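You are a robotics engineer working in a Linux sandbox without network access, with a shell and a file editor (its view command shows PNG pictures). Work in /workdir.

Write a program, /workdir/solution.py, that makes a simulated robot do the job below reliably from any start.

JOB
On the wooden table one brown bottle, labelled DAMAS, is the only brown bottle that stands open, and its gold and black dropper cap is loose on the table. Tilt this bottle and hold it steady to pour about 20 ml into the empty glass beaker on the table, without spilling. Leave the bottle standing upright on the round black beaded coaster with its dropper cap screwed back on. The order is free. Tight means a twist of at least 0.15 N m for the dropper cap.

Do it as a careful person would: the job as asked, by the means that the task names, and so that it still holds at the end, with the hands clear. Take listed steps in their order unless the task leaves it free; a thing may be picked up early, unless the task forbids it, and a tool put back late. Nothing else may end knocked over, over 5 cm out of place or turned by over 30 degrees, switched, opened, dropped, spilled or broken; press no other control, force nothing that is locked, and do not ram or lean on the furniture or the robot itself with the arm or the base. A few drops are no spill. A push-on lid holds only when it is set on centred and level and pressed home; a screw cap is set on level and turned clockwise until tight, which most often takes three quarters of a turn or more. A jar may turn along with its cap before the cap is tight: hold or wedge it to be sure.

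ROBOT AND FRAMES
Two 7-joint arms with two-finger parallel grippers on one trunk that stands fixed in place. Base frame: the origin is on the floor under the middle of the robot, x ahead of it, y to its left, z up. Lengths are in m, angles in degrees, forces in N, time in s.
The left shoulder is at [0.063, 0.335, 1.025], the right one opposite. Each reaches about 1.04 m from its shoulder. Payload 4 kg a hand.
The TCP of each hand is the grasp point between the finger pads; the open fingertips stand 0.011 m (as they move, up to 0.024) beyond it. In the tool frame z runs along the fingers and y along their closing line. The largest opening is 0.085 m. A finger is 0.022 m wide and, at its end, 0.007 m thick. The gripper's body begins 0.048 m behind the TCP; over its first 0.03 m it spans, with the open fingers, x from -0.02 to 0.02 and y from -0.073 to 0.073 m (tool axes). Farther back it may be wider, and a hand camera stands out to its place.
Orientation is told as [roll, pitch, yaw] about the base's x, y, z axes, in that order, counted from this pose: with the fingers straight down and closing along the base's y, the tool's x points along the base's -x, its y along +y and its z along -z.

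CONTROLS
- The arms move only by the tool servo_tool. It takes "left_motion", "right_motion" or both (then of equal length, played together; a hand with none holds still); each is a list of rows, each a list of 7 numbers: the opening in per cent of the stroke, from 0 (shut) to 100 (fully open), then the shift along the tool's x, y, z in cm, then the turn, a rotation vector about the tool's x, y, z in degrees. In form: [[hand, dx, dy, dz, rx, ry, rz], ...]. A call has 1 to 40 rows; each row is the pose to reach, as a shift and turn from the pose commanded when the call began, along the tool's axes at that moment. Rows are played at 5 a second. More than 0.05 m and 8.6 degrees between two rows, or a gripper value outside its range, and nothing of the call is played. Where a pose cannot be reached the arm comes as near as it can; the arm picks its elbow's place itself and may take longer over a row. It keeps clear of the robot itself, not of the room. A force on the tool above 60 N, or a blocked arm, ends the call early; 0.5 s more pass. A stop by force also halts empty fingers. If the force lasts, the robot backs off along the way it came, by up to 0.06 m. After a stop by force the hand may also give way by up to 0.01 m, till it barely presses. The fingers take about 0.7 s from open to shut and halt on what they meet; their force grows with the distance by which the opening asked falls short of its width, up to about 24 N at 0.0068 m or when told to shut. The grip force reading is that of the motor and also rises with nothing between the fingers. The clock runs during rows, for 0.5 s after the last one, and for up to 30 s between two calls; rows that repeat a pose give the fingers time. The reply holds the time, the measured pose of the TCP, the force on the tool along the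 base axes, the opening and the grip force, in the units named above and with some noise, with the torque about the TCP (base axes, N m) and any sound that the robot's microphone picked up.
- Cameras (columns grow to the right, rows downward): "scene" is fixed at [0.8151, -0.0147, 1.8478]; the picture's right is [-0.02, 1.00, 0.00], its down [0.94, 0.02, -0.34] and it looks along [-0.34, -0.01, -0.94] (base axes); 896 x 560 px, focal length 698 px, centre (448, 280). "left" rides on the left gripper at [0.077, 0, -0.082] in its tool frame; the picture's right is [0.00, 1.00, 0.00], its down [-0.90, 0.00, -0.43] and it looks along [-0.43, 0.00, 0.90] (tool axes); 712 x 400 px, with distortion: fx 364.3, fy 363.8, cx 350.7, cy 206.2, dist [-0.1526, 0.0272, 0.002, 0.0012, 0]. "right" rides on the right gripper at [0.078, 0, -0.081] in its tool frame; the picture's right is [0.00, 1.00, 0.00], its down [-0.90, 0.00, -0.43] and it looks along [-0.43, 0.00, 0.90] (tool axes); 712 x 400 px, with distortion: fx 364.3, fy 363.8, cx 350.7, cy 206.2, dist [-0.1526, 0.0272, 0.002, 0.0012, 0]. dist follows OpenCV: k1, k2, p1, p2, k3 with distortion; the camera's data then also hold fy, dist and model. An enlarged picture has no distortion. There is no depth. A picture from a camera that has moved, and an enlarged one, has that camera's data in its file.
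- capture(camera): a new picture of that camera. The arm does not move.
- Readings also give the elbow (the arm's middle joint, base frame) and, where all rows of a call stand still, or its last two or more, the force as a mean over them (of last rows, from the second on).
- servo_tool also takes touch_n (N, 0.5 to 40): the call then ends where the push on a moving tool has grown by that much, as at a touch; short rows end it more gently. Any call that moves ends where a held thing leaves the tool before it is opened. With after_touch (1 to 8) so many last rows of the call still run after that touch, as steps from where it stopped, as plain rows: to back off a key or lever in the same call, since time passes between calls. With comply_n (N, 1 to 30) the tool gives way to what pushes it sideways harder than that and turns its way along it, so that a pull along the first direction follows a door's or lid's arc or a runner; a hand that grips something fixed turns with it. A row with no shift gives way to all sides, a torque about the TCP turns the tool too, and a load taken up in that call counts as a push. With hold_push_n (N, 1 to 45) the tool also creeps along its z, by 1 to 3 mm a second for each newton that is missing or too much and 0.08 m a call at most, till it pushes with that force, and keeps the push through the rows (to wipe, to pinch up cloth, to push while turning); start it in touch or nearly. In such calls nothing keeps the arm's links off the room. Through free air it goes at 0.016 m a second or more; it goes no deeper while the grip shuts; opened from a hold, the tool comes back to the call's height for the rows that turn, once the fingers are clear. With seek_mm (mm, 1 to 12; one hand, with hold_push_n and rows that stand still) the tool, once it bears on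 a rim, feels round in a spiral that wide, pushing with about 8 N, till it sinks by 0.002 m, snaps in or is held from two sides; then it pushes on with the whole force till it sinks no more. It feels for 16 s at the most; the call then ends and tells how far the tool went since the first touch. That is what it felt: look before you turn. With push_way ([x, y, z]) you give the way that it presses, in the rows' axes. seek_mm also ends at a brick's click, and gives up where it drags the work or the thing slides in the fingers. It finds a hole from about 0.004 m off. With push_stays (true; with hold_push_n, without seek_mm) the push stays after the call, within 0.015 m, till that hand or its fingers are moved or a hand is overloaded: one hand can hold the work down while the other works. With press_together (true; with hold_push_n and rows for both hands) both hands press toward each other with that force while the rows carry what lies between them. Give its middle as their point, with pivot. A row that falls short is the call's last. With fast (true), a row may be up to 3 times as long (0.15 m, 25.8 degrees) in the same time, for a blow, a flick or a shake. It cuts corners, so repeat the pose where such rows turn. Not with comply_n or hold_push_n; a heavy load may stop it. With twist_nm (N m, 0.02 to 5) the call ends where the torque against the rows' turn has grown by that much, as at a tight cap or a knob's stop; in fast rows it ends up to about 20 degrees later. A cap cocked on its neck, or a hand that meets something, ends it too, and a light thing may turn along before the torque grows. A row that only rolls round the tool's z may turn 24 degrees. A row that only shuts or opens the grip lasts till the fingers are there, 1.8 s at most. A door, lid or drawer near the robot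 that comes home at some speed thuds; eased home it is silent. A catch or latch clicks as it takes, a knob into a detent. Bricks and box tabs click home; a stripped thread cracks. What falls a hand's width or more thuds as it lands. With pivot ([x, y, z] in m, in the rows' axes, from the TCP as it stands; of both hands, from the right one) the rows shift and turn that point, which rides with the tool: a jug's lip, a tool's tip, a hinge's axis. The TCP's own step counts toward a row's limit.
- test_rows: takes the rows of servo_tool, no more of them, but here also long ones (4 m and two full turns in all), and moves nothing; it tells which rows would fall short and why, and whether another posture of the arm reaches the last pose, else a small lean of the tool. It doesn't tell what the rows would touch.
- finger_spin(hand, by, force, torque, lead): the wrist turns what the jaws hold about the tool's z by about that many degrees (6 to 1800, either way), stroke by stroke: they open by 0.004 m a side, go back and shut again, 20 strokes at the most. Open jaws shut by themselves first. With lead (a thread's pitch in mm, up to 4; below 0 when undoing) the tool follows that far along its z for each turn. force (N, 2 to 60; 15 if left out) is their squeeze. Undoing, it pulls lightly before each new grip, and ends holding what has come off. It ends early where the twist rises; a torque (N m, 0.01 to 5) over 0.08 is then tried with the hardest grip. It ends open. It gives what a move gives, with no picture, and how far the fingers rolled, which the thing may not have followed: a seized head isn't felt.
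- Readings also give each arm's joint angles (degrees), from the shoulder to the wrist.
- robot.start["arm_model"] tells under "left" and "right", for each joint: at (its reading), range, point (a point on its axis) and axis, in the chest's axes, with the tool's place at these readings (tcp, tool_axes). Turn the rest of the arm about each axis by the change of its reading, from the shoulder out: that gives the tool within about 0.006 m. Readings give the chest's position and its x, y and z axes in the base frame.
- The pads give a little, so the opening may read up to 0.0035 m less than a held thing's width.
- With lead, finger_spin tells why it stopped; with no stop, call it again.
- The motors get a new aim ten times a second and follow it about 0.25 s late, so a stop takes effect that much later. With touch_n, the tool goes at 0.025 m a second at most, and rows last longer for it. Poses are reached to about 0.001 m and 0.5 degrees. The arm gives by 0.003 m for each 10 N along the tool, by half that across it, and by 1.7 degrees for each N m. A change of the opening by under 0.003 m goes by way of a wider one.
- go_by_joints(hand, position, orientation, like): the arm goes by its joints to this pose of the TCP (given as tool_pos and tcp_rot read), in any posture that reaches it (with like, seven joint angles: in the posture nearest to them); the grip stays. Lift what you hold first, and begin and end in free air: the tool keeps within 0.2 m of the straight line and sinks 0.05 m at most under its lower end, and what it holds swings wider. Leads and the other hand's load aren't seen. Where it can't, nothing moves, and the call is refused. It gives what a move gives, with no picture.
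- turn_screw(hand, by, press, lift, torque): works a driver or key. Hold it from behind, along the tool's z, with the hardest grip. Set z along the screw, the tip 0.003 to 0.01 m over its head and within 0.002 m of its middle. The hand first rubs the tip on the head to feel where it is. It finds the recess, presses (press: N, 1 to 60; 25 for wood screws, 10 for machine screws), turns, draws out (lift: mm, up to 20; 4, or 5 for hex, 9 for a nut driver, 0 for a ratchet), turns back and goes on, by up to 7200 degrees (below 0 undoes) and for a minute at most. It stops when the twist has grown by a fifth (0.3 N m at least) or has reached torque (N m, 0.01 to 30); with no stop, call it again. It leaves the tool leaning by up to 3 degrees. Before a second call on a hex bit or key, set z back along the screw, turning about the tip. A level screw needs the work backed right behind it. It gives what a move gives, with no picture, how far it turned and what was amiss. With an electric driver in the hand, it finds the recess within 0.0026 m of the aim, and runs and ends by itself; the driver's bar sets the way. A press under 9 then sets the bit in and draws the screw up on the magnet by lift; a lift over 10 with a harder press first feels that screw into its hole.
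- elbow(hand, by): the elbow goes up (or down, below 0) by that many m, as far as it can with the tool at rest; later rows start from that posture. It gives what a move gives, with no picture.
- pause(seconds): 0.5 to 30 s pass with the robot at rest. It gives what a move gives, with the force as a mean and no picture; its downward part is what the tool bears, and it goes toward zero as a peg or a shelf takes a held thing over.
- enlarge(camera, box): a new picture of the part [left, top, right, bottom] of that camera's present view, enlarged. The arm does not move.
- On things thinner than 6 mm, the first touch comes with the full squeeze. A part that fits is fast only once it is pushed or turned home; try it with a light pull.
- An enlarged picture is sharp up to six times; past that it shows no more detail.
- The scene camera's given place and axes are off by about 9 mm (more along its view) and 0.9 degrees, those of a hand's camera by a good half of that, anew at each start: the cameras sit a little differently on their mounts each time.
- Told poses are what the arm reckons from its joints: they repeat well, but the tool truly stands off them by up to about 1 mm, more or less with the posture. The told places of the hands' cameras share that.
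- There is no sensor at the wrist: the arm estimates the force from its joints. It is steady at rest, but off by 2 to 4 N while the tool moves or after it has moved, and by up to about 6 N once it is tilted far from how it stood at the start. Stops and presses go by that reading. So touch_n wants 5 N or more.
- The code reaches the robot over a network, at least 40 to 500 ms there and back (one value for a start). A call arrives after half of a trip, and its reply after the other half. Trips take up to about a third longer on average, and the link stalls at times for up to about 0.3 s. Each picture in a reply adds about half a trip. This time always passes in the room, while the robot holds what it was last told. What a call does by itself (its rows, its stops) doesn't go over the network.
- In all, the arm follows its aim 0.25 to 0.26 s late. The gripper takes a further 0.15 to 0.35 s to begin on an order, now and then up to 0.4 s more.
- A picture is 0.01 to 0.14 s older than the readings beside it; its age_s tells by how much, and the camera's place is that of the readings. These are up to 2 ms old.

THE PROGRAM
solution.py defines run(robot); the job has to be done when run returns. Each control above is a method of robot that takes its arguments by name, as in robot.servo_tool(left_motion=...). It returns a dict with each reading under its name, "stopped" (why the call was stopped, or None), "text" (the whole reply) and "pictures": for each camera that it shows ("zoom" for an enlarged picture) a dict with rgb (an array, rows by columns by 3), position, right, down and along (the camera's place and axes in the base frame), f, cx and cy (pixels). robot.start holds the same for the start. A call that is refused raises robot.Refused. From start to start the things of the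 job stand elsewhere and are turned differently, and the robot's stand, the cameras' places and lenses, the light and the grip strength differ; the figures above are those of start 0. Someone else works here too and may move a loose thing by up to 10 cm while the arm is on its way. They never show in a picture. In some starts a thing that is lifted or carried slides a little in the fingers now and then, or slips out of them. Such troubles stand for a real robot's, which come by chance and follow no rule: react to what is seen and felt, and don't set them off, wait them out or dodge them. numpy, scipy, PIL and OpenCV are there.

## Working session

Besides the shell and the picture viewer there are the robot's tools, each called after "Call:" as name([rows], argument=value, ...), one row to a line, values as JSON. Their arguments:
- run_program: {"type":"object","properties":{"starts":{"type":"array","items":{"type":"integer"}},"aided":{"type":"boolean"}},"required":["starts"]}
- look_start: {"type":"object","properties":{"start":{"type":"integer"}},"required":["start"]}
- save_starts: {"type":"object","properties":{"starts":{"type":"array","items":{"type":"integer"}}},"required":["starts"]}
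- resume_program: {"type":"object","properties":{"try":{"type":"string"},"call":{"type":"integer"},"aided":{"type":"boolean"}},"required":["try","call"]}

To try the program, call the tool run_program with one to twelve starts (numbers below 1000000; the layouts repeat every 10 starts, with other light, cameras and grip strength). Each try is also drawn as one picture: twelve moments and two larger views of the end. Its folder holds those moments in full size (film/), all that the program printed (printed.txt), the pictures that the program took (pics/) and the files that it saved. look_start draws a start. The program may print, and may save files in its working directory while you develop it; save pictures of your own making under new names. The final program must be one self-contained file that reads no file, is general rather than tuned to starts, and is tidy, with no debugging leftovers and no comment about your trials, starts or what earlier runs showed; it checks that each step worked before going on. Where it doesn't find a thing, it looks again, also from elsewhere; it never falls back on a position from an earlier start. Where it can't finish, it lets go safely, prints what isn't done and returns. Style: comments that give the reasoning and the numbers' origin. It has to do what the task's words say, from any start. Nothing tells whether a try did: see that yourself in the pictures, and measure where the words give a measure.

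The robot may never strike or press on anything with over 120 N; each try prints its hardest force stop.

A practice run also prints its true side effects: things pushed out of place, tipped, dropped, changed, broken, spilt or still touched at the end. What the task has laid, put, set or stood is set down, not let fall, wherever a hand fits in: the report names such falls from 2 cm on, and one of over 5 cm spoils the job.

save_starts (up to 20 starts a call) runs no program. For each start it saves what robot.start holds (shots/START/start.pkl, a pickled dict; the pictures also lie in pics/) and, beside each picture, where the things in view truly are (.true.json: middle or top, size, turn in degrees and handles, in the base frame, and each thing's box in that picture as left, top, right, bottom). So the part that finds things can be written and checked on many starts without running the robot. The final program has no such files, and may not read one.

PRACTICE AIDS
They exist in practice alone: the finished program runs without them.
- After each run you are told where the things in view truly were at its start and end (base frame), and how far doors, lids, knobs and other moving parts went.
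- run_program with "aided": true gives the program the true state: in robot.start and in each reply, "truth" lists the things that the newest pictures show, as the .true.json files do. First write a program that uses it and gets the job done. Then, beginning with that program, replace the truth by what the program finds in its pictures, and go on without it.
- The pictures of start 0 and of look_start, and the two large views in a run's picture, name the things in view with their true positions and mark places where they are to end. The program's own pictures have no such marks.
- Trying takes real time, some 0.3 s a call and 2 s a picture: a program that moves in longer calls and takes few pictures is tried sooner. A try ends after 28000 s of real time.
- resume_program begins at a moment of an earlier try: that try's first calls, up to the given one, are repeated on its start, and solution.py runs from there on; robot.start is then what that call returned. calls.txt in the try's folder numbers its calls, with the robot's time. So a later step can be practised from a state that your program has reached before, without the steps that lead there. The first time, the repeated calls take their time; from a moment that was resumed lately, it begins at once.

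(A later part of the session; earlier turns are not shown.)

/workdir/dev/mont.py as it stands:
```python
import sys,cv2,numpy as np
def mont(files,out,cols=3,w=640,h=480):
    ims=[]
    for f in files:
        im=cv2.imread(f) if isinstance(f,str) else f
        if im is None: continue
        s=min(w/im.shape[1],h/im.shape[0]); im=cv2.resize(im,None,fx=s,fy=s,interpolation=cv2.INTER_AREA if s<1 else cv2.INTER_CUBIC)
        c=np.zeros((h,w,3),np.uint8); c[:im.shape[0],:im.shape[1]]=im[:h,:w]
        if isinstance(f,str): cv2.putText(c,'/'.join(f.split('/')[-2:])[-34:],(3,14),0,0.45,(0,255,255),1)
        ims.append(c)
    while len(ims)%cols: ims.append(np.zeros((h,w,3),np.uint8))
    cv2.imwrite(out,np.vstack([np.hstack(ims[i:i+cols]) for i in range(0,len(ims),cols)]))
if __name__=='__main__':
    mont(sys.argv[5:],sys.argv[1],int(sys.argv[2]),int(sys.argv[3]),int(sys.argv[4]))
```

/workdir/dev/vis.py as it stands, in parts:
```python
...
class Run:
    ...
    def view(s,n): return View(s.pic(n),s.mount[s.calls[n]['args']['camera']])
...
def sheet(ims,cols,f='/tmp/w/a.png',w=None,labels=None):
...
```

```bash
cd /workdir; for s in 10 11 12 13; do echo "=========== $s"; cat runs/012_start$s/printed.txt | cut -c1-230; done; ls runs/012_start10
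```

```text
=========== 10
== prepare after call 0, t=0, wall=0
  [1 0s] note {'bottle': array([ 7. , -6. ,  0.5]), 'beaker': array([  4. , -10. ,  -0.5]), 'coaster': array([ 6. , -6. , -0.5]), 'cap': array([ 3.8, -6. , -0.5])}
== pour after call 7, t=22, wall=49
  [10 25s] sight right bottle True err [-2.5  0.6 -0.6] sup [[0.44, 0.74, 0.57], [0.44, 0.74, 0.57], [0.44, 0.74, 0.57]] at [0.7675 0.0506 0.9389]  cpu 0.10
  [12 27s] sight right bottle True err [-2.2  1.  -0.6] sup [[0.72, 0.69, 0.53], [0.72, 0.69, 0.54], [0.72, 0.69, 0.54]] at [0.7678 0.051  0.9389]  cpu 0.12
  [15 33s] check_load right bottle True err [-0.6  1.5 -1.2] sup [[0.43, 0.54, 0.29], [0.43, 0.53, 0.29], [0.53, 0.72, 0.2]] at [0.7716 0.0538 0.9394] lean 2.3/0 cpu 0.49
  [17 36s] check_load right bottle True err [-0.9  2.  -1.1] sup [[0.51, 0.71, 0.18], [0.51, 0.7, 0.18], [0.53, 0.66, 0.15]] at [0.7713 0.0543 0.9794] lean 2.3/0 cpu 0.38
  [20 44s] sight left beaker False err [-5.5 -3.4 -1.6] sup [[0.4, 0.17], [0.24, 0.22], [0.36, 0.08]] at [ 0.6735 -0.1614  0.9389]  cpu 0.06
   ASSISTED
  [21 44s] check_load right bottle True err [ 0.1  1.6 -1. ] sup [[0.66, 0.78, 0.21], [0.66, 0.78, 0.21], [0.67, 0.81, 0.18]] at [ 0.674  -0.2475  0.9895] lean 0.1/2 cpu 0.50
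  [23 50s] check_load right bottle True err [ 0.5  0.2 -1. ] sup [[0.44, 0.64, 0.18], [0.44, 0.65, 0.18], [0.44, 0.64, 0.21]] at [ 0.6794 -0.2938  1.0284] lean 68.2/68 cpu 0.47
  [24 50s] sight left beaker True err [ 0.1  0.1 -0.5] sup [[0.42, 0.42], [0.2, 0.38], [0.27, 0.29]] at [ 0.6791 -0.1579  0.94  ]  cpu 0.09
tilt 70.5: 0.0 ml
tilt 73.0: 19.7 ml
The beaker holds about 26.0 ml.
== park_bottle after call 34, t=65, wall=248
  [37 72s] note {'cap': array([ -1. , -15.4,  -1.6])}
  [40 80s] check_load right bottle True err [-1.6  1.9 -1.1] sup [[0.69, 0.68, 0.22], [0.69, 0.68, 0.22], [0.68, 0.69, 0.22]] at [0.5978 0.2509 0.9685] lean 0.5/3 cpu 0.43
   stop 42 stopped in row 7 (right hand): the force on the tool changed by as much as was asked; the commanded pose now l
  [45 88s] sight right bottle True err [-2.3  0.4 -0. ] sup [[0.61, 0.77, 0.53], [0.61, 0.77, 0.53], [0.61, 0.77, 0.53]] at [0.5977 0.2464 0.9395]  cpu 0.15
== fit_cap after call 46, t=92, wall=302
  [49 96s] sight left cap True err [ 2.9 -1.9 -1.6] sup [[0.78, 0.71, 0.43, 0.59], [0.78, 0.71, 0.43, 0.59], [0.13, 0.11, 0.14, 0.1]] at [0.6421 0.108  0.9534]  cpu 0.50
  [51 99s] sight left cap True err [ 2.1 -1.8 -1.6] sup [[0.78, 0.74, 0.33, 0.66], [0.78, 0.74, 0.33, 0.66], [0.28, 0.13, 0.12, 0.0]] at [0.6413 0.1082 0.9534]  cpu 0.74
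  [62 121s] sight right bottle True err [-2.6 -0.  -0. ] sup [[0.82, 0.69, 0.6], [0.82, 0.69, 0.6], [0.82, 0.69, 0.6]] at [0.5974 0.246  0.9395]  cpu 0.11
  [64 124s] sight right bottle True err [-2.7  0.1 -0. ] sup [[0.59, 0.71, 0.47], [0.59, 0.71, 0.47], [0.59, 0.71, 0.47]] at [0.5973 0.2461 0.9395]  cpu 0.15
  [67 129s] check_load right bottle True err [-1.9  0.2 -0.3] sup [[0.63, 0.65, 0.53], [0.63, 0.64, 0.52], [0.63, 0.63, 0.58]] at [0.5971 0.2482 0.9392] lean 0.0/0 cpu 0.44
  [68 129s] check_load left cap True err [2.1 0.5 0. ] sup [[0.44, 0.23, 0.68, 0.67], [0.42, 0.23, 0.68, 0.67], [0.4, 0.23, 0.69, 0.67]] at [0.524  0.2983 1.1888] lean 0.3/0 cpu 0.31
  [70 129s] sight left bottle True err [ 3.4 -0.9 -0. ] sup [[0.51, 0.82, 0.42], [0.5, 0.82, 0.43], [0.5, 0.82, 0.43]] at [0.6024 0.2471 0.9395]  cpu 0.11
  [74 139s] check_load left cap True err [ 4.7 -1.7  0.5] sup [[0.56, 0.33, 0.82, 0.11], [0.56, 0.33, 0.82, 0.11], [0.4, 0.24, 0.42, 0.09]] at [0.6035 0.2462 1.0922] lean 2.3/1 cpu 0.33
  [76 139s] sight left bottle False err [ 3.4 -0.9 -0. ] sup [[0.28, 0.51, 0.11], [0.28, 0.51, 0.11], [0.3, 0.51, 0.11]] at [0.6024 0.2471 0.9395]  cpu 0.16
   ASSISTED
   stop 78 stopped in row 6 (left hand): the force on the tool changed by as much as was asked; the commanded pose now li
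collar at 0.1397
  [80 148s] check_load left cap True err [ 2.8 -0.9  0.8] sup [[0.55, 0.26, 0.75, 0.73], [0.55, 0.26, 0.75, 0.73], [0.72, 0.21, 0.69, 0.72]] at [0.5245 0.3008 1.1876] lean 1.2/2 cpu 0.30
  [82 148s] sight left bottle True err [ 2.3 -0.1  0.5] sup [[0.49, 0.84, 0.42], [0.49, 0.84, 0.42], [0.49, 0.84, 0.42]] at [0.6013 0.2479 0.94  ]  cpu 0.11
  [86 157s] check_load left cap True err [ 3.4 -1.4  0.2] sup [[0.66, 0.3, 0.73, 0.12], [0.66, 0.3, 0.72, 0.12], [0.67, 0.27, 0.76, 0.12]] at [0.6013 0.2476 1.092 ] lean 0.1/1 cpu 0.32
  [88 157s] sight left bottle True err [ 2.1 -0.4  0.5] sup [[0.43, 0.59, 0.26], [0.46, 0.59, 0.25], [0.43, 0.59, 0.29]] at [0.6011 0.2476 0.94  ]  cpu 0.18
   stop 91 stopped in row 13 (left hand): the force on the tool changed by as much as was asked; the commanded pose now l
collar at 0.1250
== screw_cap after call 92, t=166, wall=514
   stop 95 the twist at the wrist rose to the torque asked for
353.0 the twist at the wrist rose to the torque asked for
== shelve_bottle after call 97, t=226, wall=630
  [100 230s] note {'coaster': array([ 1. ,  1. , -1.6]), 'beaker': 'missing'}
  [102 233s] check_load right bottle True err [-2.2  0.2 -0.3] sup [[0.04, 0.69, 0.42], [0.07, 0.29, 0.27], [0.35, 0.05, 0.15]] at [0.5958 0.2482 0.9742] lean 0.0/0 cpu 0.47
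  [104 237s] sight left coaster True err [-0.2 -0.2 -1.6] sup [[0.33], [0.33], [0.33]] at [ 0.6008 -0.0262  0.9389]  cpu 0.07
  [105 237s] check_load right bottle True err [-2.3  0.3 -0.7] sup [[0.03, 0.74, 0.45], [0.07, 0.35, 0.21], [0.12, 0.25, 0.18]] at [ 0.6027 -0.0249  0.9738] lean 0.1/0 cpu 0.55
   stop 107 stopped in row 8 (right hand): the force on the tool changed by as much as was asked; the commanded pose now l
== end after call 111, t=249, wall=677, began 18:46:56
=========== 11
== prepare after call 0, t=0, wall=0
  [1 0s] note {'bottle': array([0. , 2. , 0.5]), 'beaker': array([-3. ,  9. , -0.5]), 'coaster': array([ 2. ,  8. , -0.5]), 'cap': array([-0.2,  5. , -0.5])}
== pour after call 7, t=21, wall=48
  [10 25s] sight right bottle True err [ 0.1 -2.1  1.2] sup [[0.51, 0.79, 0.57], [0.51, 0.79, 0.58], [0.51, 0.81, 0.57]] at [0.6671 0.1699 0.9407]  cpu 0.10
  [12 27s] sight right bottle True err [ 0.4 -2.3  1.2] sup [[0.49, 0.77, 0.63], [0.49, 0.77, 0.63], [0.49, 0.77, 0.63]] at [0.6674 0.1697 0.9407]  cpu 0.11
  [15 31s] check_load right bottle False err [-0.6 -0.3  1.2] sup [[0.14, 0.16, 0.23], [0.29, 0.34, 0.29], [0.15, 0.36, 0.25]] at [0.6674 0.1697 0.9407] lean 0.0/0 cpu 0.44
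  [20 37s] sight right bottle True err [ 0.  -1.9  1.2] sup [[0.43, 0.78, 0.62], [0.43, 0.78, 0.62], [0.43, 0.79, 0.61]] at [0.668  0.1681 0.9407]  cpu 0.08
  [22 39s] sight right bottle True err [ 0.4 -2.   1.2] sup [[0.49, 0.77, 0.6], [0.49, 0.77, 0.6], [0.49, 0.77, 0.59]] at [0.6684 0.168  0.9407]  cpu 0.11
  [25 44s] check_load right bottle True err [ 0.9 -2.5  0.9] sup [[0.44, 0.65, 0.39], [0.44, 0.66, 0.39], [0.49, 0.43, 0.4]] at [0.6689 0.1675 0.9404] lean 0.0/0 cpu 0.36
  [27 46s] check_load right bottle True err [ 0.5 -1.6  0.7] sup [[0.46, 0.68, 0.37], [0.48, 0.68, 0.37], [0.53, 0.69, 0.12]] at [0.6695 0.1675 0.9802] lean 0.1/0 cpu 0.38
  [30 56s] sight left beaker True err [-1.6  0.3  0.2] sup [[0.52, 0.58], [0.47, 0.11], [0.33, 0.09]] at [ 0.8084 -0.0997  0.9407]  cpu 0.10
  [32 56s] check_load right bottle True err [-0.3 -2.6 -0.1] sup [[0.5, 0.61, 0.39], [0.5, 0.62, 0.38], [0.49, 0.76, 0.2]] at [ 0.8058 -0.1806  0.9904] lean 0.1/0 cpu 0.45
  [34 61s] check_load right bottle True err [ 0.3 -1.3  0.5] sup [[0.43, 0.6, 0.31], [0.43, 0.61, 0.31], [0.43, 0.44, 0.34]] at [ 0.8083 -0.2371  1.0275] lean 67.8/68 cpu 0.45
  [35 61s] sight left beaker True err [-2.   0.5  0.2] sup [[0.43, 0.58], [0.49, 0.1], [0.49, 0.1]] at [ 0.808  -0.0995  0.9407]  cpu 0.09
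tilt 70.5: 0.0 ml
tilt 73.0: 19.3 ml
The beaker holds about 23.8 ml.
== park_bottle after call 45, t=74, wall=257
  [48 80s] note {'cap': array([ -5. , -10.4,   0.2])}
  [51 88s] check_load right bottle True err [ 1.3 -1.7  0.3] sup [[0.54, 0.57, 0.28], [0.55, 0.57, 0.28], [0.54, 0.51, 0.2]] at [0.6012 0.2495 0.9708] lean 0.2/0 cpu 0.40
   stop 53 stopped in row 7 (right hand): the force on the tool changed by as much as was asked; the commanded pose now l
  [56 96s] sight right bottle True err [ 1.5 -1.   0.6] sup [[0.8, 0.72, 0.52], [0.8, 0.72, 0.52], [0.8, 0.71, 0.52]] at [0.5995 0.251  0.9401]  cpu 0.14
== fit_cap after call 57, t=99, wall=311
  [60 104s] sight left cap True err [-0.4  1.7  0.2] sup [[0.75, 0.71, 0.36, 0.72], [0.75, 0.71, 0.35, 0.72], [0.75, 0.71, 0.36, 0.72]] at [0.6398 0.1117 0.9552]  cpu 0.53
  [62 106s] sight left cap True err [-1.   1.3  0.2] sup [[0.78, 0.9, 0.35, 0.77], [0.78, 0.9, 0.35, 0.77], [0.26, 0.18, 0.27, 0.04]] at [0.6392 0.1113 0.9552]  cpu 0.69
  [73 127s] sight right bottle True err [ 1.4 -1.2  0.6] sup [[0.91, 0.72, 0.6], [0.91, 0.72, 0.6], [0.92, 0.72, 0.6]] at [0.5994 0.2508 0.9401]  cpu 0.10
  [75 129s] sight right bottle True err [ 1.5 -1.   0.6] sup [[0.86, 0.63, 0.53], [0.86, 0.63, 0.53], [0.86, 0.63, 0.53]] at [0.5995 0.251  0.9401]  cpu 0.13
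  [78 134s] check_load right bottle True err [ 0.6 -1.4 -0.4] sup [[0.75, 0.68, 0.35], [0.75, 0.68, 0.35], [0.75, 0.68, 0.37]] at [0.6006 0.2506 0.9401] lean 0.0/0 cpu 0.40
  [79 134s] check_load left cap True err [ 1.6 -1.   0.9] sup [[0.36, 0.18, 0.65, 0.75], [0.36, 0.18, 0.65, 0.75], [0.59, 0.38, 0.78, 0.69]] at [0.5271 0.3025 1.1877] lean 1.2/0 cpu 0.31
  [81 134s] sight left bottle True err [ 0.5 -0.5 -0.4] sup [[0.53, 0.79, 0.52], [0.52, 0.78, 0.52], [0.53, 0.79, 0.52]] at [0.6005 0.2515 0.9401]  cpu 0.11
  [85 142s] check_load left cap True err [ 2.6 -2.1  0.9] sup [[0.69, 0.47, 0.85, 0.19], [0.5, 0.35, 0.54, 0.21], [0.66, 0.5, 0.77, 0.19]] at [0.6011 0.2515 1.0927] lean 1.2/1 cpu 0.33
  [87 142s] sight left bottle True err [ 1.7 -0.1 -0.4] sup [[0.31, 0.54, 0.42], [0.31, 0.54, 0.4], [0.31, 0.54, 0.42]] at [0.6007 0.2519 0.9401]  cpu 0.18
   stop 90 stopped in row 12 (left hand): the force on the tool changed by as much as was asked; the commanded pose now l
collar at 0.1244
== screw_cap after call 91, t=149, wall=436
   stop 94 the twist at the wrist rose to the torque asked for
352.0 the twist at the wrist rose to the torque asked for
== shelve_bottle after call 96, t=208, wall=635
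  [99 212s] note {'coaster': array([-1. ,  6. ,  0.2]), 'beaker': 'missing'}
  [101 215s] check_load right bottle True err [ 0.9 -2.1  0.2] sup [[0.06, 0.72, 0.45], [0.06, 0.72, 0.45], [0.06, 0.72, 0.44]] at [0.5999 0.2509 0.9757] lean 0.0/0 cpu 0.52
  [103 219s] sight left coaster True err [-1.1  4.7  0.2] sup [[0.4], [0.4], [0.42]] at [ 0.6009 -0.0503  0.9407]  cpu 0.06
  [104 219s] check_load right bottle True err [ 1.  -1.8  0.8] sup [[0.03, 0.73, 0.35], [0.03, 0.74, 0.35], [0.03, 0.74, 0.35]] at [ 0.6007 -0.0489  0.9753] lean 0.2/0 cpu 0.44
   stop 106 stopped in row 8 (right hand): the force on the tool changed by as much as was asked; the commanded pose now l
== end after call 110, t=229, wall=708, began 18:46:58
=========== 12
== prepare after call 0, t=0, wall=0
  [1 0s] note {'bottle': array([ 8. , -2. ,  0.5]), 'beaker': array([ 9. , -1. , -0.5]), 'coaster': array([11. , -1. , -0.5]), 'cap': array([ 4.8, -2. , -0.5])}
== pour after call 7, t=20, wall=48
  [10 23s] sight right bottle True err [ 0.9 -1.3  0.9] sup [[0.73, 0.75, 0.54], [0.73, 0.74, 0.54], [0.73, 0.74, 0.54]] at [0.7709 0.0987 0.9404]  cpu 0.09
  [12 25s] sight right bottle True err [ 1.2 -0.9  0.9] sup [[0.69, 0.75, 0.48], [0.69, 0.75, 0.48], [0.69, 0.75, 0.48]] at [0.7712 0.0991 0.9404]  cpu 0.11
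  [15 30s] check_load right bottle True err [ 1.4 -0.5  0. ] sup [[0.43, 0.61, 0.27], [0.13, 0.23, 0.3], [0.17, 0.29, 0.28]] at [0.7724 0.0975 0.9405] lean 0.0/1 cpu 0.39
  [17 32s] check_load right bottle True err [ 1.4 -0.6  0.5] sup [[0.45, 0.65, 0.29], [0.44, 0.65, 0.29], [0.47, 0.72, 0.31]] at [0.7734 0.0974 0.981 ] lean 0.1/1 cpu 0.41
  [20 40s] sight left beaker True err [ 1.7 -1.9 -0.1] sup [[0.4, 0.24], [0.21, 0.28], [0.27, 0.36]] at [ 0.8117 -0.0519  0.9404]  cpu 0.07
  [22 40s] check_load right bottle True err [ 2.1 -1.8  0.8] sup [[0.44, 0.61, 0.26], [0.44, 0.62, 0.26], [0.48, 0.74, 0.3]] at [ 0.8134 -0.1348  0.9893] lean 1.2/1 cpu 0.34
  [24 45s] check_load right bottle True err [ 2.6 -0.2  1.6] sup [[0.43, 0.46, 0.28], [0.43, 0.46, 0.28], [0.46, 0.44, 0.28]] at [ 0.8114 -0.1889  1.0274] lean 67.6/67 cpu 0.48
  [25 45s] sight left beaker True err [ 5.1 -6.6 -0.1] sup [[0.38, 0.26], [0.21, 0.16], [0.19, 0.37]] at [ 0.8151 -0.0566  0.9404]  cpu 0.09
   ASSISTED
tilt 70.5: 25.6 ml
The beaker holds about 32.3 ml.
== park_bottle after call 33, t=55, wall=205
  [36 62s] note {'cap': array([-5. , -9.4, -0.1])}
  [39 69s] check_load right bottle True err [1.6 0.6 0.2] sup [[0.54, 0.56, 0.24], [0.54, 0.56, 0.24], [0.59, 0.59, 0.23]] at [0.5989 0.2895 0.9707] lean 0.3/1 cpu 0.39
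   stop 41 stopped in row 7 (right hand): the force on the tool changed by as much as was asked; the commanded pose now l
  [44 76s] sight right bottle True err [ 1.1 -0.7  1.1] sup [[0.77, 0.8, 0.52], [0.77, 0.8, 0.51], [0.77, 0.8, 0.52]] at [0.5981 0.2873 0.9406]  cpu 0.12
== fit_cap after call 45, t=80, wall=262
  [48 84s] sight left cap True err [-1.3  2.8 -0.1] sup [[0.76, 0.76, 0.22, 0.42], [0.76, 0.76, 0.22, 0.42], [0.06, 0.09, 0.23, 0.02]] at [0.6389 0.1627 0.9549]  cpu 0.44
  [50 86s] sight left cap True err [-1.4  2.5 -0.1] sup [[0.7, 0.76, 0.19, 0.41], [0.7, 0.76, 0.19, 0.41], [0.13, 0.17, 0.3, 0.03]] at [0.6388 0.1624 0.9549]  cpu 0.62
  [61 106s] sight right bottle True err [ 0.9 -0.7  1.1] sup [[0.92, 0.74, 0.52], [0.92, 0.74, 0.52], [0.92, 0.74, 0.52]] at [0.5979 0.2873 0.9406]  cpu 0.10
  [63 108s] sight right bottle True err [ 1.3 -0.4  1.1] sup [[0.88, 0.71, 0.57], [0.88, 0.71, 0.57], [0.88, 0.71, 0.57]] at [0.5983 0.2876 0.9406]  cpu 0.15
  [66 112s] check_load right bottle True err [ 1.1 -1.3  0.1] sup [[0.74, 0.64, 0.38], [0.74, 0.64, 0.38], [0.74, 0.65, 0.4]] at [0.6001 0.2867 0.9406] lean 0.0/0 cpu 0.40
  [67 112s] check_load left cap True err [ 1.  -0.   0.3] sup [[0.31, 0.15, 0.58, 0.4], [0.33, 0.15, 0.58, 0.4], [0.55, 0.3, 0.68, 0.36]] at [0.5244 0.3375 1.1881] lean 1.2/0 cpu 0.34
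  [69 112s] sight left bottle True err [ 2.  -0.9  0.1] sup [[0.52, 0.77, 0.34], [0.52, 0.77, 0.34], [0.52, 0.77, 0.36]] at [0.601  0.2871 0.9406]  cpu 0.12
  [73 120s] check_load left cap True err [ 2.2 -0.8  0.3] sup [[0.77, 0.38, 0.69, 0.1], [0.57, 0.35, 0.43, 0.1], [0.26, 0.45, 0.31, 0.04]] at [0.6027 0.2865 1.0931] lean 1.0/1 cpu 0.36
  [75 120s] sight left bottle True err [ 0.8 -0.2  0.1] sup [[0.67, 0.67, 0.16], [0.67, 0.68, 0.16], [0.67, 0.68, 0.16]] at [0.5998 0.2878 0.9406]  cpu 0.20
   stop 78 stopped in row 10 (left hand): the force on the tool changed by as much as was asked; the commanded pose now l
collar at 0.1248
== screw_cap after call 79, t=126, wall=374
   stop 82 the twist at the wrist rose to the torque asked for
364.0 the twist at the wrist rose to the torque asked for
== shelve_bottle after call 84, t=186, wall=542
  [86 189s] note {'coaster': array([-2. ,  9. , -0.1]), 'beaker': 'missing'}
  [88 191s] check_load right bottle True err [ 0.1 -1.   0.7] sup [[0.04, 0.69, 0.46], [0.02, 0.35, 0.19], [0.09, 0.46, 0.21]] at [0.5992 0.2858 0.9762] lean 0.2/0 cpu 0.46
  [90 195s] sight left coaster True err [-2.   6.  -0.1] sup [[0.36], [0.32], [0.19]] at [ 0.6    -0.001   0.9404]  cpu 0.05
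   ASSISTED
  [91 195s] check_load right bottle True err [ 1.1 -1.5  0.4] sup [[0.03, 0.76, 0.51], [0.04, 0.76, 0.51], [0.03, 0.76, 0.51]] at [0.6011 0.0024 0.9749] lean 0.2/0 cpu 0.41
   stop 93 stopped in row 7 (right hand): the force on the tool changed by as much as was asked; the commanded pose now l
== end after call 97, t=204, wall=596, began 18:46:56
=========== 13
== prepare after call 0, t=0, wall=0
  [1 0s] note {'bottle': array([-19. ,  19. ,   0.5]), 'beaker': array([-20. ,  18. ,  -0.5]), 'coaster': array([-19. ,  19. ,  -0.5]), 'cap': array([-24.2,  20. ,  -0.5])}
== pour after call 7, t=23, wall=73
  [10 27s] sight right bottle True err [ 0.5 -1.5  0. ] sup [[0.09, 0.12, 0.11], [0.69, 0.8, 0.63], [0.69, 0.8, 0.63]] at [0.7705 0.0485 0.9395]  cpu 0.12
  [12 30s] sight right bottle True err [ 0.2 -1.1  0. ] sup [[0.73, 0.7, 0.48], [0.73, 0.7, 0.48], [0.73, 0.7, 0.48]] at [0.7702 0.0489 0.9395]  cpu 0.12
  [15 36s] check_load right bottle True err [-0.3 -1.  -1.3] sup [[0.51, 0.56, 0.28], [0.51, 0.57, 0.28], [0.53, 0.68, 0.18]] at [0.7697 0.05   0.9392] lean 0.0/0 cpu 0.51
  [17 40s] check_load right bottle True err [-0.3 -0.5 -0.8] sup [[0.48, 0.58, 0.26], [0.48, 0.58, 0.26], [0.52, 0.68, 0.24]] at [0.7697 0.0505 0.9787] lean 0.0/0 cpu 0.45
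  [20 49s] sight left beaker True err [  9.1 -10.7  -1. ] sup [[0.4, 0.41], [0.3, 0.22], [0.25, 0.37]] at [ 0.8191 -0.1107  0.9395]  cpu 0.08
   ASSISTED
  [22 49s] check_load right bottle True err [-0.2 -0.5 -0.1] sup [[0.42, 0.55, 0.46], [0.42, 0.55, 0.46], [0.48, 0.76, 0.2]] at [ 0.8098 -0.1876  0.9894] lean 0.1/0 cpu 0.41
  [24 56s] check_load right bottle True err [ 0.3 -0.9  0.5] sup [[0.37, 0.36, 0.13], [0.37, 0.36, 0.13], [0.54, 0.62, 0.32]] at [ 0.8113 -0.2367  1.0285] lean 67.8/68 cpu 0.39
  [25 56s] sight left beaker True err [ 6.4 -7.8 -0.5] sup [[0.4, 0.43], [0.34, 0.17], [0.3, 0.43]] at [ 0.8164 -0.1078  0.94  ]  cpu 0.08
   ASSISTED
tilt 70.5: 0.0 ml
tilt 73.0: 20.2 ml
The beaker holds about 26.0 ml.
== park_bottle after call 35, t=75, wall=218
  [38 82s] note {'cap': array([ -2. , -17.4,  -1. ])}
  [41 91s] check_load right bottle True err [ 0.3  0.  -0.8] sup [[0.59, 0.65, 0.31], [0.6, 0.65, 0.27], [0.13, 0.35, 0.27]] at [0.5992 0.2522 0.9697] lean 0.1/1 cpu 0.50
   stop 43 stopped in row 7 (right hand): the force on the tool changed by as much as was asked; the commanded pose now l
  [46 100s] sight right bottle True err [ 0.4 -1.7  0.4] sup [[0.51, 0.78, 0.54], [0.51, 0.78, 0.54], [0.51, 0.78, 0.54]] at [0.6004 0.2473 0.9399]  cpu 0.14
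== fit_cap after call 47, t=105, wall=269
  [50 110s] sight left cap True err [ 0.9 -2.2 -1. ] sup [[0.78, 0.67, 0.42, 0.78], [0.78, 0.67, 0.42, 0.78], [0.13, 0.12, 0.14, 0.04]] at [0.6411 0.1077 0.954 ]  cpu 0.46
  [52 113s] sight left cap True err [ 0.1 -1.9 -1. ] sup [[0.79, 0.89, 0.35, 0.82], [0.79, 0.89, 0.35, 0.82], [0.17, 0.03, 0.25, 0.01]] at [0.6403 0.1081 0.954 ]  cpu 0.66
  [63 137s] sight right bottle True err [ 0.1 -2.4  0.4] sup [[0.58, 0.7, 0.58], [0.58, 0.7, 0.58], [0.58, 0.7, 0.58]] at [0.6001 0.2466 0.9399]  cpu 0.10
  [65 140s] sight right bottle True err [ 0.2 -1.7  0.4] sup [[0.6, 0.71, 0.45], [0.61, 0.71, 0.44], [0.61, 0.71, 0.44]] at [0.6002 0.2473 0.9399]  cpu 0.15
  [68 146s] check_load right bottle True err [ 0.4 -0.5 -1.2] sup [[0.03, 0.36, 0.26], [0.38, 0.56, 0.35], [0.22, 0.3, 0.22]] at [0.5994 0.2495 0.9393] lean 0.0/0 cpu 0.45
  [69 146s] check_load left cap True err [ 1.6 -0.7  0.5] sup [[0.54, 0.33, 0.87, 0.79], [0.54, 0.33, 0.87, 0.79], [0.12, 0.15, 0.31, 0.7]] at [0.5263 0.2984 1.1883] lean 0.5/0 cpu 0.33
  [71 146s] sight left bottle True err [ 1.5 -0.8 -0.6] sup [[0.72, 0.72, 0.47], [0.72, 0.72, 0.47], [0.72, 0.72, 0.47]] at [0.6005 0.2492 0.9399]  cpu 0.11
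  [75 158s] check_load left cap True err [ 3.4 -1.9  1. ] sup [[0.62, 0.39, 0.86, 0.09], [0.46, 0.2, 0.49, 0.11], [0.48, 0.47, 0.71, 0.11]] at [0.6008 0.2486 1.0928] lean 1.3/1 cpu 0.32
  [77 158s] sight left bottle True err [ 3.2 -1.1 -0.6] sup [[0.35, 0.54, 0.49], [0.35, 0.54, 0.48], [0.35, 0.54, 0.49]] at [0.6022 0.2489 0.9399]  cpu 0.18
   stop 80 stopped in row 12 (left hand): the force on the tool changed by as much as was asked; the commanded pose now l
collar at 0.1263
== screw_cap after call 81, t=168, wall=428
   stop 84 the twist at the wrist rose to the torque asked for
352.0 the twist at the wrist rose to the torque asked for
== shelve_bottle after call 86, t=229, wall=543
  [88 232s] note {'coaster': array([ 2., -1., -1.]), 'beaker': 'missing'}
  [90 235s] check_load right bottle True err [ 0.4 -0.1 -0.1] sup [[0.06, 0.7, 0.46], [0.06, 0.7, 0.46], [0.06, 0.68, 0.43]] at [0.5994 0.2489 0.9744] lean 0.0/0 cpu 0.46
  [92 241s] sight left coaster True err [ 0.1 -1.8 -1. ] sup [[0.33], [0.32], [0.33]] at [ 0.6331 -0.0518  0.9395]  cpu 0.07
  [93 241s] check_load right bottle True err [-0.2 -0.9 -0.4] sup [[0.06, 0.72, 0.39], [0.05, 0.39, 0.23], [0.15, 0.49, 0.29]] at [ 0.6344 -0.0512  0.9751] lean 0.4/0 cpu 0.51
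   stop 95 stopped in row 8 (right hand): the force on the tool changed by as much as was asked; the commanded pose now l
== end after call 99, t=253, wall=589, began 18:48:27
calls.txt
film
film.png
log.pkl
pics
printed.txt
solution.py
```

```bash
cd /workdir; for s in 14 15; do echo "=========== $s"; cat runs/012_start$s/printed.txt | cut -c1-230; done; grep -n "tilt\|holds" runs/011_start*/printed.txt runs/010_start0/printed.txt | head -40
```

```text
=========== 14
== prepare after call 0, t=0, wall=0
  [1 0s] note {'bottle': array([  1. , -19. ,   0.5]), 'beaker': array([ -1. , -17. ,  -0.5]), 'coaster': array([  2. , -17. ,  -0.5]), 'cap': None}
== pour after call 7, t=20, wall=46
  [10 23s] sight right bottle True err [-2.9  1.  -1. ] sup [[0.43, 0.79, 0.59], [0.41, 0.79, 0.59], [0.41, 0.79, 0.59]] at [0.6731 0.075  0.9385]  cpu 0.10
  [12 25s] sight right bottle True err [-2.2  1.8 -1. ] sup [[0.75, 0.74, 0.48], [0.75, 0.75, 0.48], [0.75, 0.76, 0.48]] at [0.6738 0.0758 0.9385]  cpu 0.13
  [15 30s] check_load right bottle True err [-1.9  1.5 -1.8] sup [[0.39, 0.56, 0.37], [0.41, 0.58, 0.37], [0.12, 0.26, 0.31]] at [0.6741 0.0755 0.9387] lean 0.0/0 cpu 0.56
  [17 32s] check_load right bottle True err [-2.1  1.5 -0.7] sup [[0.4, 0.59, 0.38], [0.4, 0.59, 0.39], [0.39, 0.71, 0.16]] at [0.6739 0.0755 0.9788] lean 0.0/0 cpu 0.48
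  [20 41s] sight left beaker True err [ 12.  -15.6  -2. ] sup [[0.18, 0.43], [0.23, 0.29], [0.26, 0.22]] at [ 0.872  -0.0656  0.9385]  cpu 0.08
   ASSISTED
  [22 41s] check_load right bottle True err [-2.1  2.6 -1.2] sup [[0.54, 0.6, 0.36], [0.54, 0.6, 0.36], [0.18, 0.27, 0.21]] at [ 0.8551 -0.1328  0.9893] lean 0.3/0 cpu 0.41
  [24 46s] check_load right bottle True err [-1.5  2.5 -1.4] sup [[0.45, 0.59, 0.32], [0.45, 0.58, 0.32], [0.48, 0.5, 0.27]] at [ 0.8605 -0.1863  1.0266] lean 67.8/68 cpu 0.53
  [25 46s] sight left beaker True err [ 6.3 -7.2 -0.5] sup [[0.31, 0.42], [0.23, 0.15], [0.34, 0.15]] at [ 0.8663 -0.0572  0.94  ]  cpu 0.08
   ASSISTED
tilt 70.5: 0.0 ml
tilt 73.0: 24.2 ml
The beaker holds about 31.0 ml.
== park_bottle after call 35, t=58, wall=234
  [38 65s] note {'cap': array([100.6, 360. ,  -2. ])}
  [41 72s] check_load right bottle True err [-2.7  1.4 -0.9] sup [[0.42, 0.58, 0.32], [0.43, 0.58, 0.32], [0.49, 0.53, 0.21]] at [0.6388 0.2505 0.9676] lean 0.4/1 cpu 0.43
   stop 43 stopped in row 8 (right hand): the force on the tool changed by as much as was asked; the commanded pose now l
  [46 79s] sight right bottle True err [-3.1  1.3 -0.5] sup [[0.84, 0.77, 0.54], [0.84, 0.77, 0.54], [0.84, 0.77, 0.54]] at [0.6399 0.2503 0.939 ]  cpu 0.13
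== fit_cap after call 47, t=82, wall=290
  [51 88s] sight left cap False err [100.6 360.   -2. ] sup [[0.21, 0.35, 0.12, 0.01], [0.21, 0.35, 0.11, 0.01], [0.32, 0.0, 0.14, 0.03]] at [0.794 0.505 0.953]  cpu 0.55
   ASSISTED
  [53 92s] sight left cap True err [-0.2 -0.3  0. ] sup [[0.76, 0.75, 0.14, 0.46], [0.76, 0.75, 0.14, 0.46], [0.76, 0.75, 0.14, 0.46]] at [0.69   0.1596 0.955 ]  cpu 0.53
  [55 95s] sight left cap True err [-0.7 -0.3  0. ] sup [[0.76, 0.65, 0.29, 0.54], [0.76, 0.65, 0.29, 0.54], [0.21, 0.0, 0.16, 0.06]] at [0.6895 0.1597 0.955 ]  cpu 0.75
  [66 114s] sight right bottle True err [-3.4  0.9 -0.5] sup [[0.72, 0.72, 0.6], [0.72, 0.72, 0.6], [0.72, 0.72, 0.6]] at [0.6396 0.2499 0.939 ]  cpu 0.11
  [68 116s] sight right bottle True err [-3.3  1.3 -0.5] sup [[0.69, 0.72, 0.61], [0.69, 0.73, 0.61], [0.69, 0.73, 0.61]] at [0.6397 0.2503 0.939 ]  cpu 0.16
  [71 121s] check_load right bottle True err [-2.9  2.2 -1.4] sup [[0.67, 0.66, 0.46], [0.67, 0.66, 0.46], [0.68, 0.66, 0.42]] at [0.6401 0.2512 0.9391] lean 0.0/0 cpu 0.46
  [72 121s] check_load left cap True err [ 1.7 -0.9  0.2] sup [[0.6, 0.33, 0.65, 0.6], [0.6, 0.33, 0.65, 0.6], [0.7, 0.35, 0.67, 0.57]] at [0.5675 0.3015 1.186 ] lean 0.8/0 cpu 0.33
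  [74 121s] sight left bottle True err [ 2.2 -1.  -1.5] sup [[0.52, 0.73, 0.32], [0.53, 0.73, 0.32], [0.52, 0.73, 0.32]] at [0.6452 0.248  0.939 ]  cpu 0.11
  [78 129s] check_load left cap True err [ 3.  -1.3 -0.3] sup [[0.71, 0.42, 0.86, 0.16], [0.59, 0.48, 0.55, 0.18], [0.72, 0.41, 0.76, 0.14]] at [0.6465 0.247  1.0915] lean 1.0/1 cpu 0.32
  [80 129s] sight left bottle True err [ 2.3 -1.2 -1.5] sup [[0.53, 0.47, 0.28], [0.52, 0.47, 0.26], [0.53, 0.47, 0.28]] at [0.6453 0.2478 0.939 ]  cpu 0.18
   stop 83 stopped in row 13 (left hand): the force on the tool changed by as much as was asked; the commanded pose now l
collar at 0.1260
== screw_cap after call 84, t=135, wall=412
Traceback (most recent call last):
  File "solution.py", line 1110, in run
    try: _plain_run(spy)
         ~~~~~~~~~~^^^^^
  File "solution.py", line 1028, in run
    step()
    ~~~~^^
  File "solution.py", line 1107, in g
    return m0(self,*a,**k)
  File "solution.py", line 989, in screw_cap
    left.go(collar + 0.004 * Z, pace=CAREFUL)
    ~~~~~~~^^^^^^^^^^^^^^^^^^^^^^^^^^^^^^^^^^
  File "solution.py", line 499, in go
    raise Unfinished(f"the {self.name} hand can't get to {stops[-1].at.round(3)} ({stopped})")
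<run_path>.Unfinished: the left hand can't get to [0.645 0.248 1.081] (None)

== end after call 86, t=139, wall=422, began 18:46:57
=========== 15
== prepare after call 0, t=0, wall=0
  [1 0s] note {'bottle': array([-10. ,   5. ,   0.5]), 'beaker': array([-18. ,   0. ,  -0.5]), 'coaster': array([-14. ,   3. ,  -0.5]), 'cap': array([-17.3,  -0.9,  -0.5])}
== pour after call 6, t=15, wall=63
  [9 20s] sight right bottle True err [-0.7 -2.7 -0.1] sup [[0.56, 0.86, 0.51], [0.56, 0.86, 0.52], [0.58, 0.86, 0.51]] at [0.6373 0.1473 0.9394]  cpu 0.12
  [11 22s] sight right bottle True err [-0.5 -2.3 -0.1] sup [[0.7, 0.74, 0.6], [0.7, 0.74, 0.59], [0.7, 0.74, 0.6]] at [0.6375 0.1477 0.9394]  cpu 0.14
  [14 26s] check_load right bottle False err [-0.5  0.7 -0.1] sup [[0.12, 0.19, 0.16], [0.19, 0.15, 0.23], [0.08, 0.24, 0.17]] at [0.6375 0.1477 0.9394] lean 0.0/0 cpu 0.48
  [19 33s] sight right bottle True err [-0.8 -2.3 -0.1] sup [[0.68, 0.85, 0.65], [0.68, 0.85, 0.65], [0.68, 0.85, 0.65]] at [0.6372 0.1447 0.9394]  cpu 0.10
  [21 34s] sight right bottle True err [-0.7 -1.9 -0.1] sup [[0.65, 0.74, 0.62], [0.65, 0.74, 0.62], [0.65, 0.74, 0.62]] at [0.6373 0.1451 0.9394]  cpu 0.15
  [24 39s] check_load right bottle False err [-0.7  0.1 -1.1] sup [[0.07, 0.14, 0.24], [0.19, 0.13, 0.24], [0.06, 0.3, 0.4]] at [0.6373 0.1451 0.9394] lean 0.0/0 cpu 0.50
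  [29 45s] sight right bottle True err [-0.8 -2.8 -0.1] sup [[0.64, 0.85, 0.67], [0.64, 0.85, 0.68], [0.64, 0.85, 0.67]] at [0.6372 0.1422 0.9394]  cpu 0.09
  [31 47s] sight right bottle True err [-0.7 -2.  -0.1] sup [[0.62, 0.7, 0.61], [0.62, 0.7, 0.61], [0.62, 0.7, 0.61]] at [0.6373 0.143  0.9394]  cpu 0.13
  [34 51s] check_load right bottle False err [ 0.3  1.  -0.1] sup [[0.14, 0.22, 0.18], [0.18, 0.14, 0.21], [0.08, 0.32, 0.42]] at [0.6373 0.143  0.9394] lean 0.0/0 cpu 0.45
  [39 57s] sight right bottle True err [-0.2 -2.2 -0.1] sup [[0.68, 0.86, 0.64], [0.68, 0.86, 0.64], [0.68, 0.86, 0.64]] at [0.6368 0.1398 0.9394]  cpu 0.09
  [41 59s] sight right bottle True err [ 0.2 -1.6 -0.1] sup [[0.68, 0.65, 0.58], [0.66, 0.65, 0.57], [0.66, 0.65, 0.57]] at [0.6372 0.1404 0.9394]  cpu 0.13
  [44 64s] check_load right bottle True err [-0.  -1.4 -1.2] sup [[0.3, 0.39, 0.32], [0.12, 0.41, 0.17], [0.08, 0.26, 0.3]] at [0.637  0.1386 0.9393] lean 0.0/0 cpu 0.44
  [46 66s] check_load right bottle True err [-0.7 -2.3 -0.5] sup [[0.46, 0.59, 0.51], [0.46, 0.59, 0.49], [0.48, 0.73, 0.26]] at [0.6363 0.1378 0.98  ] lean 0.1/0 cpu 0.42
  [51 79s] sight left beaker True err [-143.9 -104.3   -1.1] sup [[0.52, 0.24], [0.51, 0.24], [0.26, 0.69]] at [ 0.5031 -0.3573  0.9394]  cpu 0.10
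   ASSISTED
  [54 80s] sight left beaker True err [-138.4  -92.7   -0.5] sup [[0.34, 0.29], [0.37, 0.42], [0.28, 0.72]] at [ 0.5086 -0.3457  0.94  ]  cpu 0.09
   ASSISTED
  [56 80s] check_load right bottle True err [-0.9 -2.3 -1. ] sup [[0.53, 0.55, 0.39], [0.53, 0.55, 0.39], [0.45, 0.74, 0.23]] at [ 0.6384 -0.3463  0.9895] lean 0.3/0 cpu 0.49
  [58 85s] check_load right bottle True err [-0.9 -1.6  1.3] sup [[0.35, 0.52, 0.36], [0.33, 0.52, 0.35], [0.4, 0.7, 0.14]] at [ 0.6467 -0.3905  1.0266] lean 68.1/68 cpu 0.52
  [59 85s] sight left beaker True err [-0.5 -2.8 -0.5] sup [[0.38, 0.3], [0.39, 0.3], [0.29, 0.33]] at [ 0.6465 -0.2558  0.94  ]  cpu 0.09
tilt 70.5: 0.0 ml
tilt 73.0: 0.0 ml
tilt 75.5: 0.0 ml
tilt 78.0: 0.0 ml
tilt 80.5: 0.0 ml
tilt 83.0: 0.0 ml
tilt 85.5: 0.0 ml
tilt 88.0: 0.0 ml
tilt 90.5: 22.4 ml
The beaker holds about 20.2 ml.
== park_bottle after call 83, t=112, wall=371
  [86 119s] note {'cap': array([ -5. , -14.4,  -1.1])}
  [89 127s] check_load right bottle True err [ 0.3 -2.3 -1.2] sup [[0.44, 0.65, 0.28], [0.43, 0.65, 0.28], [0.47, 0.74, 0.2]] at [0.5992 0.2487 0.9703] lean 0.1/0 cpu 0.52
   stop 91 stopped in row 7 (right hand): the force on the tool changed by as much as was asked; the commanded pose now l
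  [94 135s] sight right bottle True err [ 0.2 -2.7  0. ] sup [[0.77, 0.79, 0.57], [0.77, 0.79, 0.57], [0.77, 0.79, 0.57]] at [0.6002 0.2503 0.9395]  cpu 0.16
== fit_cap after call 95, t=138, wall=429
  [98 143s] sight left cap True err [ 0.6  0.1 -1.1] sup [[0.7, 0.73, 0.39, 0.66], [0.7, 0.73, 0.4, 0.66], [0.7, 0.73, 0.4, 0.66]] at [0.6408 0.0601 0.9539]  cpu 0.54
  [100 146s] sight left cap True err [-0.1  0.6 -1.1] sup [[0.78, 0.73, 0.38, 0.81], [0.78, 0.73, 0.38, 0.81], [0.17, 0.06, 0.13, 0.01]] at [0.6401 0.0606 0.9539]  cpu 0.75
  [111 166s] sight right bottle True err [ 0.1 -2.9  0. ] sup [[0.91, 0.69, 0.62], [0.91, 0.69, 0.62], [0.91, 0.69, 0.62]] at [0.6001 0.2501 0.9395]  cpu 0.11
  [113 168s] sight right bottle True err [ 0. -3.  0.] sup [[0.78, 0.69, 0.62], [0.78, 0.69, 0.62], [0.78, 0.69, 0.62]] at [0.6    0.25   0.9395]  cpu 0.13
  [116 172s] check_load right bottle True err [ 0.4 -1.2 -1.5] sup [[0.35, 0.39, 0.32], [0.19, 0.18, 0.26], [0.04, 0.49, 0.17]] at [0.6024 0.2498 0.939 ] lean 0.0/0 cpu 0.44
  [117 172s] check_load left cap True err [ 1.  -1.7 -0.6] sup [[0.33, 0.14, 0.66, 0.28], [0.33, 0.14, 0.65, 0.28], [0.34, 0.14, 0.64, 0.51]] at [0.5262 0.3018 1.1882] lean 0.9/1 cpu 0.30
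  [119 172s] sight left bottle True err [-0.2 -1.2 -1. ] sup [[0.43, 0.65, 0.47], [0.43, 0.65, 0.47], [0.43, 0.65, 0.47]] at [0.6018 0.2498 0.9395]  cpu 0.11
  [123 180s] check_load left cap True err [ 3.5 -3.2 -0.4] sup [[0.49, 0.17, 0.91, 0.13], [0.49, 0.17, 0.91, 0.13], [0.43, 0.11, 0.89, 0.13]] at [0.6038 0.2489 1.0924] lean 1.1/1 cpu 0.30
  [125 180s] sight left bottle True err [ 0.1 -1.2  0. ] sup [[0.8, 0.46, 0.32], [0.22, 0.15, 0.41], [0.22, 0.16, 0.4]] at [0.6021 0.2498 0.9395]  cpu 0.18
   stop 128 stopped in row 6 (left hand): the force on the tool changed by as much as was asked; the commanded pose now li
collar at 0.1371
  [130 188s] check_load left cap True err [ 1.4 -1.4 -0.4] sup [[0.42, 0.18, 0.85, 0.68], [0.42, 0.22, 0.86, 0.68], [0.48, 0.24, 0.76, 0.75]] at [0.5269 0.303  1.1884] lean 1.2/2 cpu 0.39
  [132 188s] sight left bottle True err [ 0.3 -1.5  0. ] sup [[0.51, 0.61, 0.44], [0.51, 0.61, 0.44], [0.51, 0.61, 0.44]] at [0.6023 0.2495 0.9395]  cpu 0.12
  [136 196s] check_load left cap True err [ 2.7 -2.8 -0.5] sup [[0.37, 0.15, 0.92, 0.12], [0.37, 0.18, 0.91, 0.11], [0.31, 0.18, 0.8, 0.14]] at [0.6034 0.2494 1.0913] lean 0.6/0 cpu 0.39
  [138 196s] sight left bottle True err [ 0.  -1.1  0. ] sup [[0.81, 0.5, 0.31], [0.82, 0.5, 0.31], [0.22, 0.25, 0.25]] at [0.602  0.2499 0.9395]  cpu 0.20
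   stop 141 stopped in row 7 (left hand): the force on the tool changed by as much as was asked; the commanded pose now li
collar at 0.1371
  [143 204s] check_load left cap True err [ 0.9 -1.4 -1. ] sup [[0.44, 0.21, 0.85, 0.73], [0.44, 0.21, 0.87, 0.72], [0.44, 0.23, 0.8, 0.77]] at [0.5271 0.3032 1.1878] lean 0.6/1 cpu 0.32
  [145 204s] sight left bottle True err [-0.3 -1.2  0. ] sup [[0.53, 0.62, 0.47], [0.53, 0.62, 0.45], [0.53, 0.62, 0.47]] at [0.6017 0.2498 0.9395]  cpu 0.13
  [149 212s] check_load left cap True err [ 3.4 -2.4 -0.6] sup [[0.44, 0.21, 0.9, 0.12], [0.44, 0.19, 0.92, 0.13], [0.7, 0.26, 0.65, 0.13]] at [0.604  0.2489 1.0912] lean 0.9/0 cpu 0.32
  [151 212s] sight left bottle True err [-0.  -0.6  0. ] sup [[0.82, 0.49, 0.34], [0.82, 0.49, 0.34], [0.82, 0.49, 0.34]] at [0.602  0.2504 0.9395]  cpu 0.18
   stop 154 stopped in row 7 (left hand): the force on the tool changed by as much as was asked; the commanded pose now li
collar at 0.1373
  [156 221s] check_load left cap True err [ 1.2 -1.8 -0.3] sup [[0.47, 0.17, 0.88, 0.66], [0.47, 0.17, 0.88, 0.66], [0.5, 0.24, 0.74, 0.73]] at [0.5268 0.3029 1.1874] lean 1.1/1 cpu 0.37
  [158 221s] sight left bottle True err [ 0.  -1.4  0. ] sup [[0.48, 0.62, 0.43], [0.48, 0.62, 0.43], [0.48, 0.62, 0.43]] at [0.602  0.2496 0.9395]  cpu 0.13
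  [162 228s] check_load left cap True err [ 2.5 -2.8 -1. ] sup [[0.45, 0.21, 0.92, 0.19], [0.45, 0.21, 0.92, 0.19], [0.72, 0.21, 0.62, 0.18]] at [0.6033 0.2483 1.0918] lean 0.3/1 cpu 0.39
  [164 228s] sight left bottle True err [-0.1 -0.9  0. ] sup [[0.76, 0.5, 0.34], [0.76, 0.51, 0.34], [0.76, 0.5, 0.34]] at [0.6019 0.2501 0.9395]  cpu 0.21
   stop 167 stopped in row 7 (left hand): the force on the tool changed by as much as was asked; the commanded pose now li
collar at 0.1371
Traceback (most recent call last):
  File "solution.py", line 1110, in run
    try: _plain_run(spy)
         ~~~~~~~~~~^^^^^
  File "solution.py", line 1028, in run
    step()
    ~~~~^^
  File "solution.py", line 1107, in g
    return m0(self,*a,**k)
  File "solution.py", line 983, in fit_cap
    raise Unfinished("the cap doesn't go onto the neck")
<run_path>.Unfinished: the cap doesn't go onto the neck

== end after call 168, t=237, wall=679, began 18:48:35
```

View /workdir/runs/012_start12/film.png

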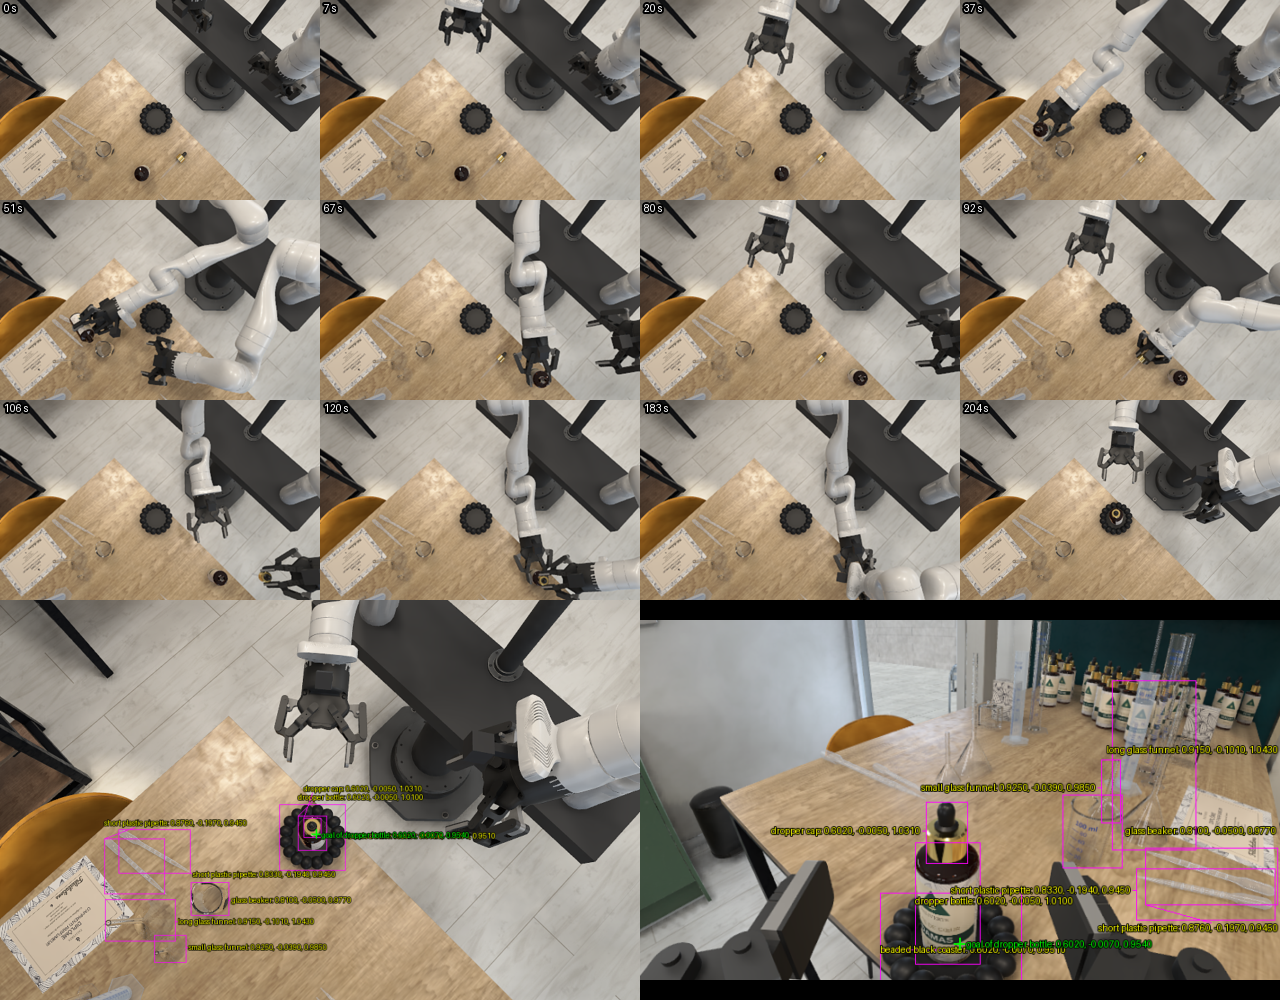

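```bash
mkdir -p /tmp/w; cd /workdir; cat > /tmp/w/g.py <<'E'
exec(open('/workdir/dev/vis.py').read())
ims=[];lab=[]
for s in (10,11,12,13,14,15):
    r=Run(f'012_start{s}')
    st={e['step']:e['n'] for e in r.events if e['name']=='@step'}
    ns=[n for n,c in r.calls.items() if c['name']=='enlarge' and n<st['park_bottle']]
    for n in ns[-4:]:
        v=r.view(n); ims.append(v.rgb.astype(np.uint8)[...,::-1]); lab.append(f'{s}:{n}')
sheet(ims,4,labels=lab)
E
python3 /tmp/w/g.py
```

```text
(no output)
```

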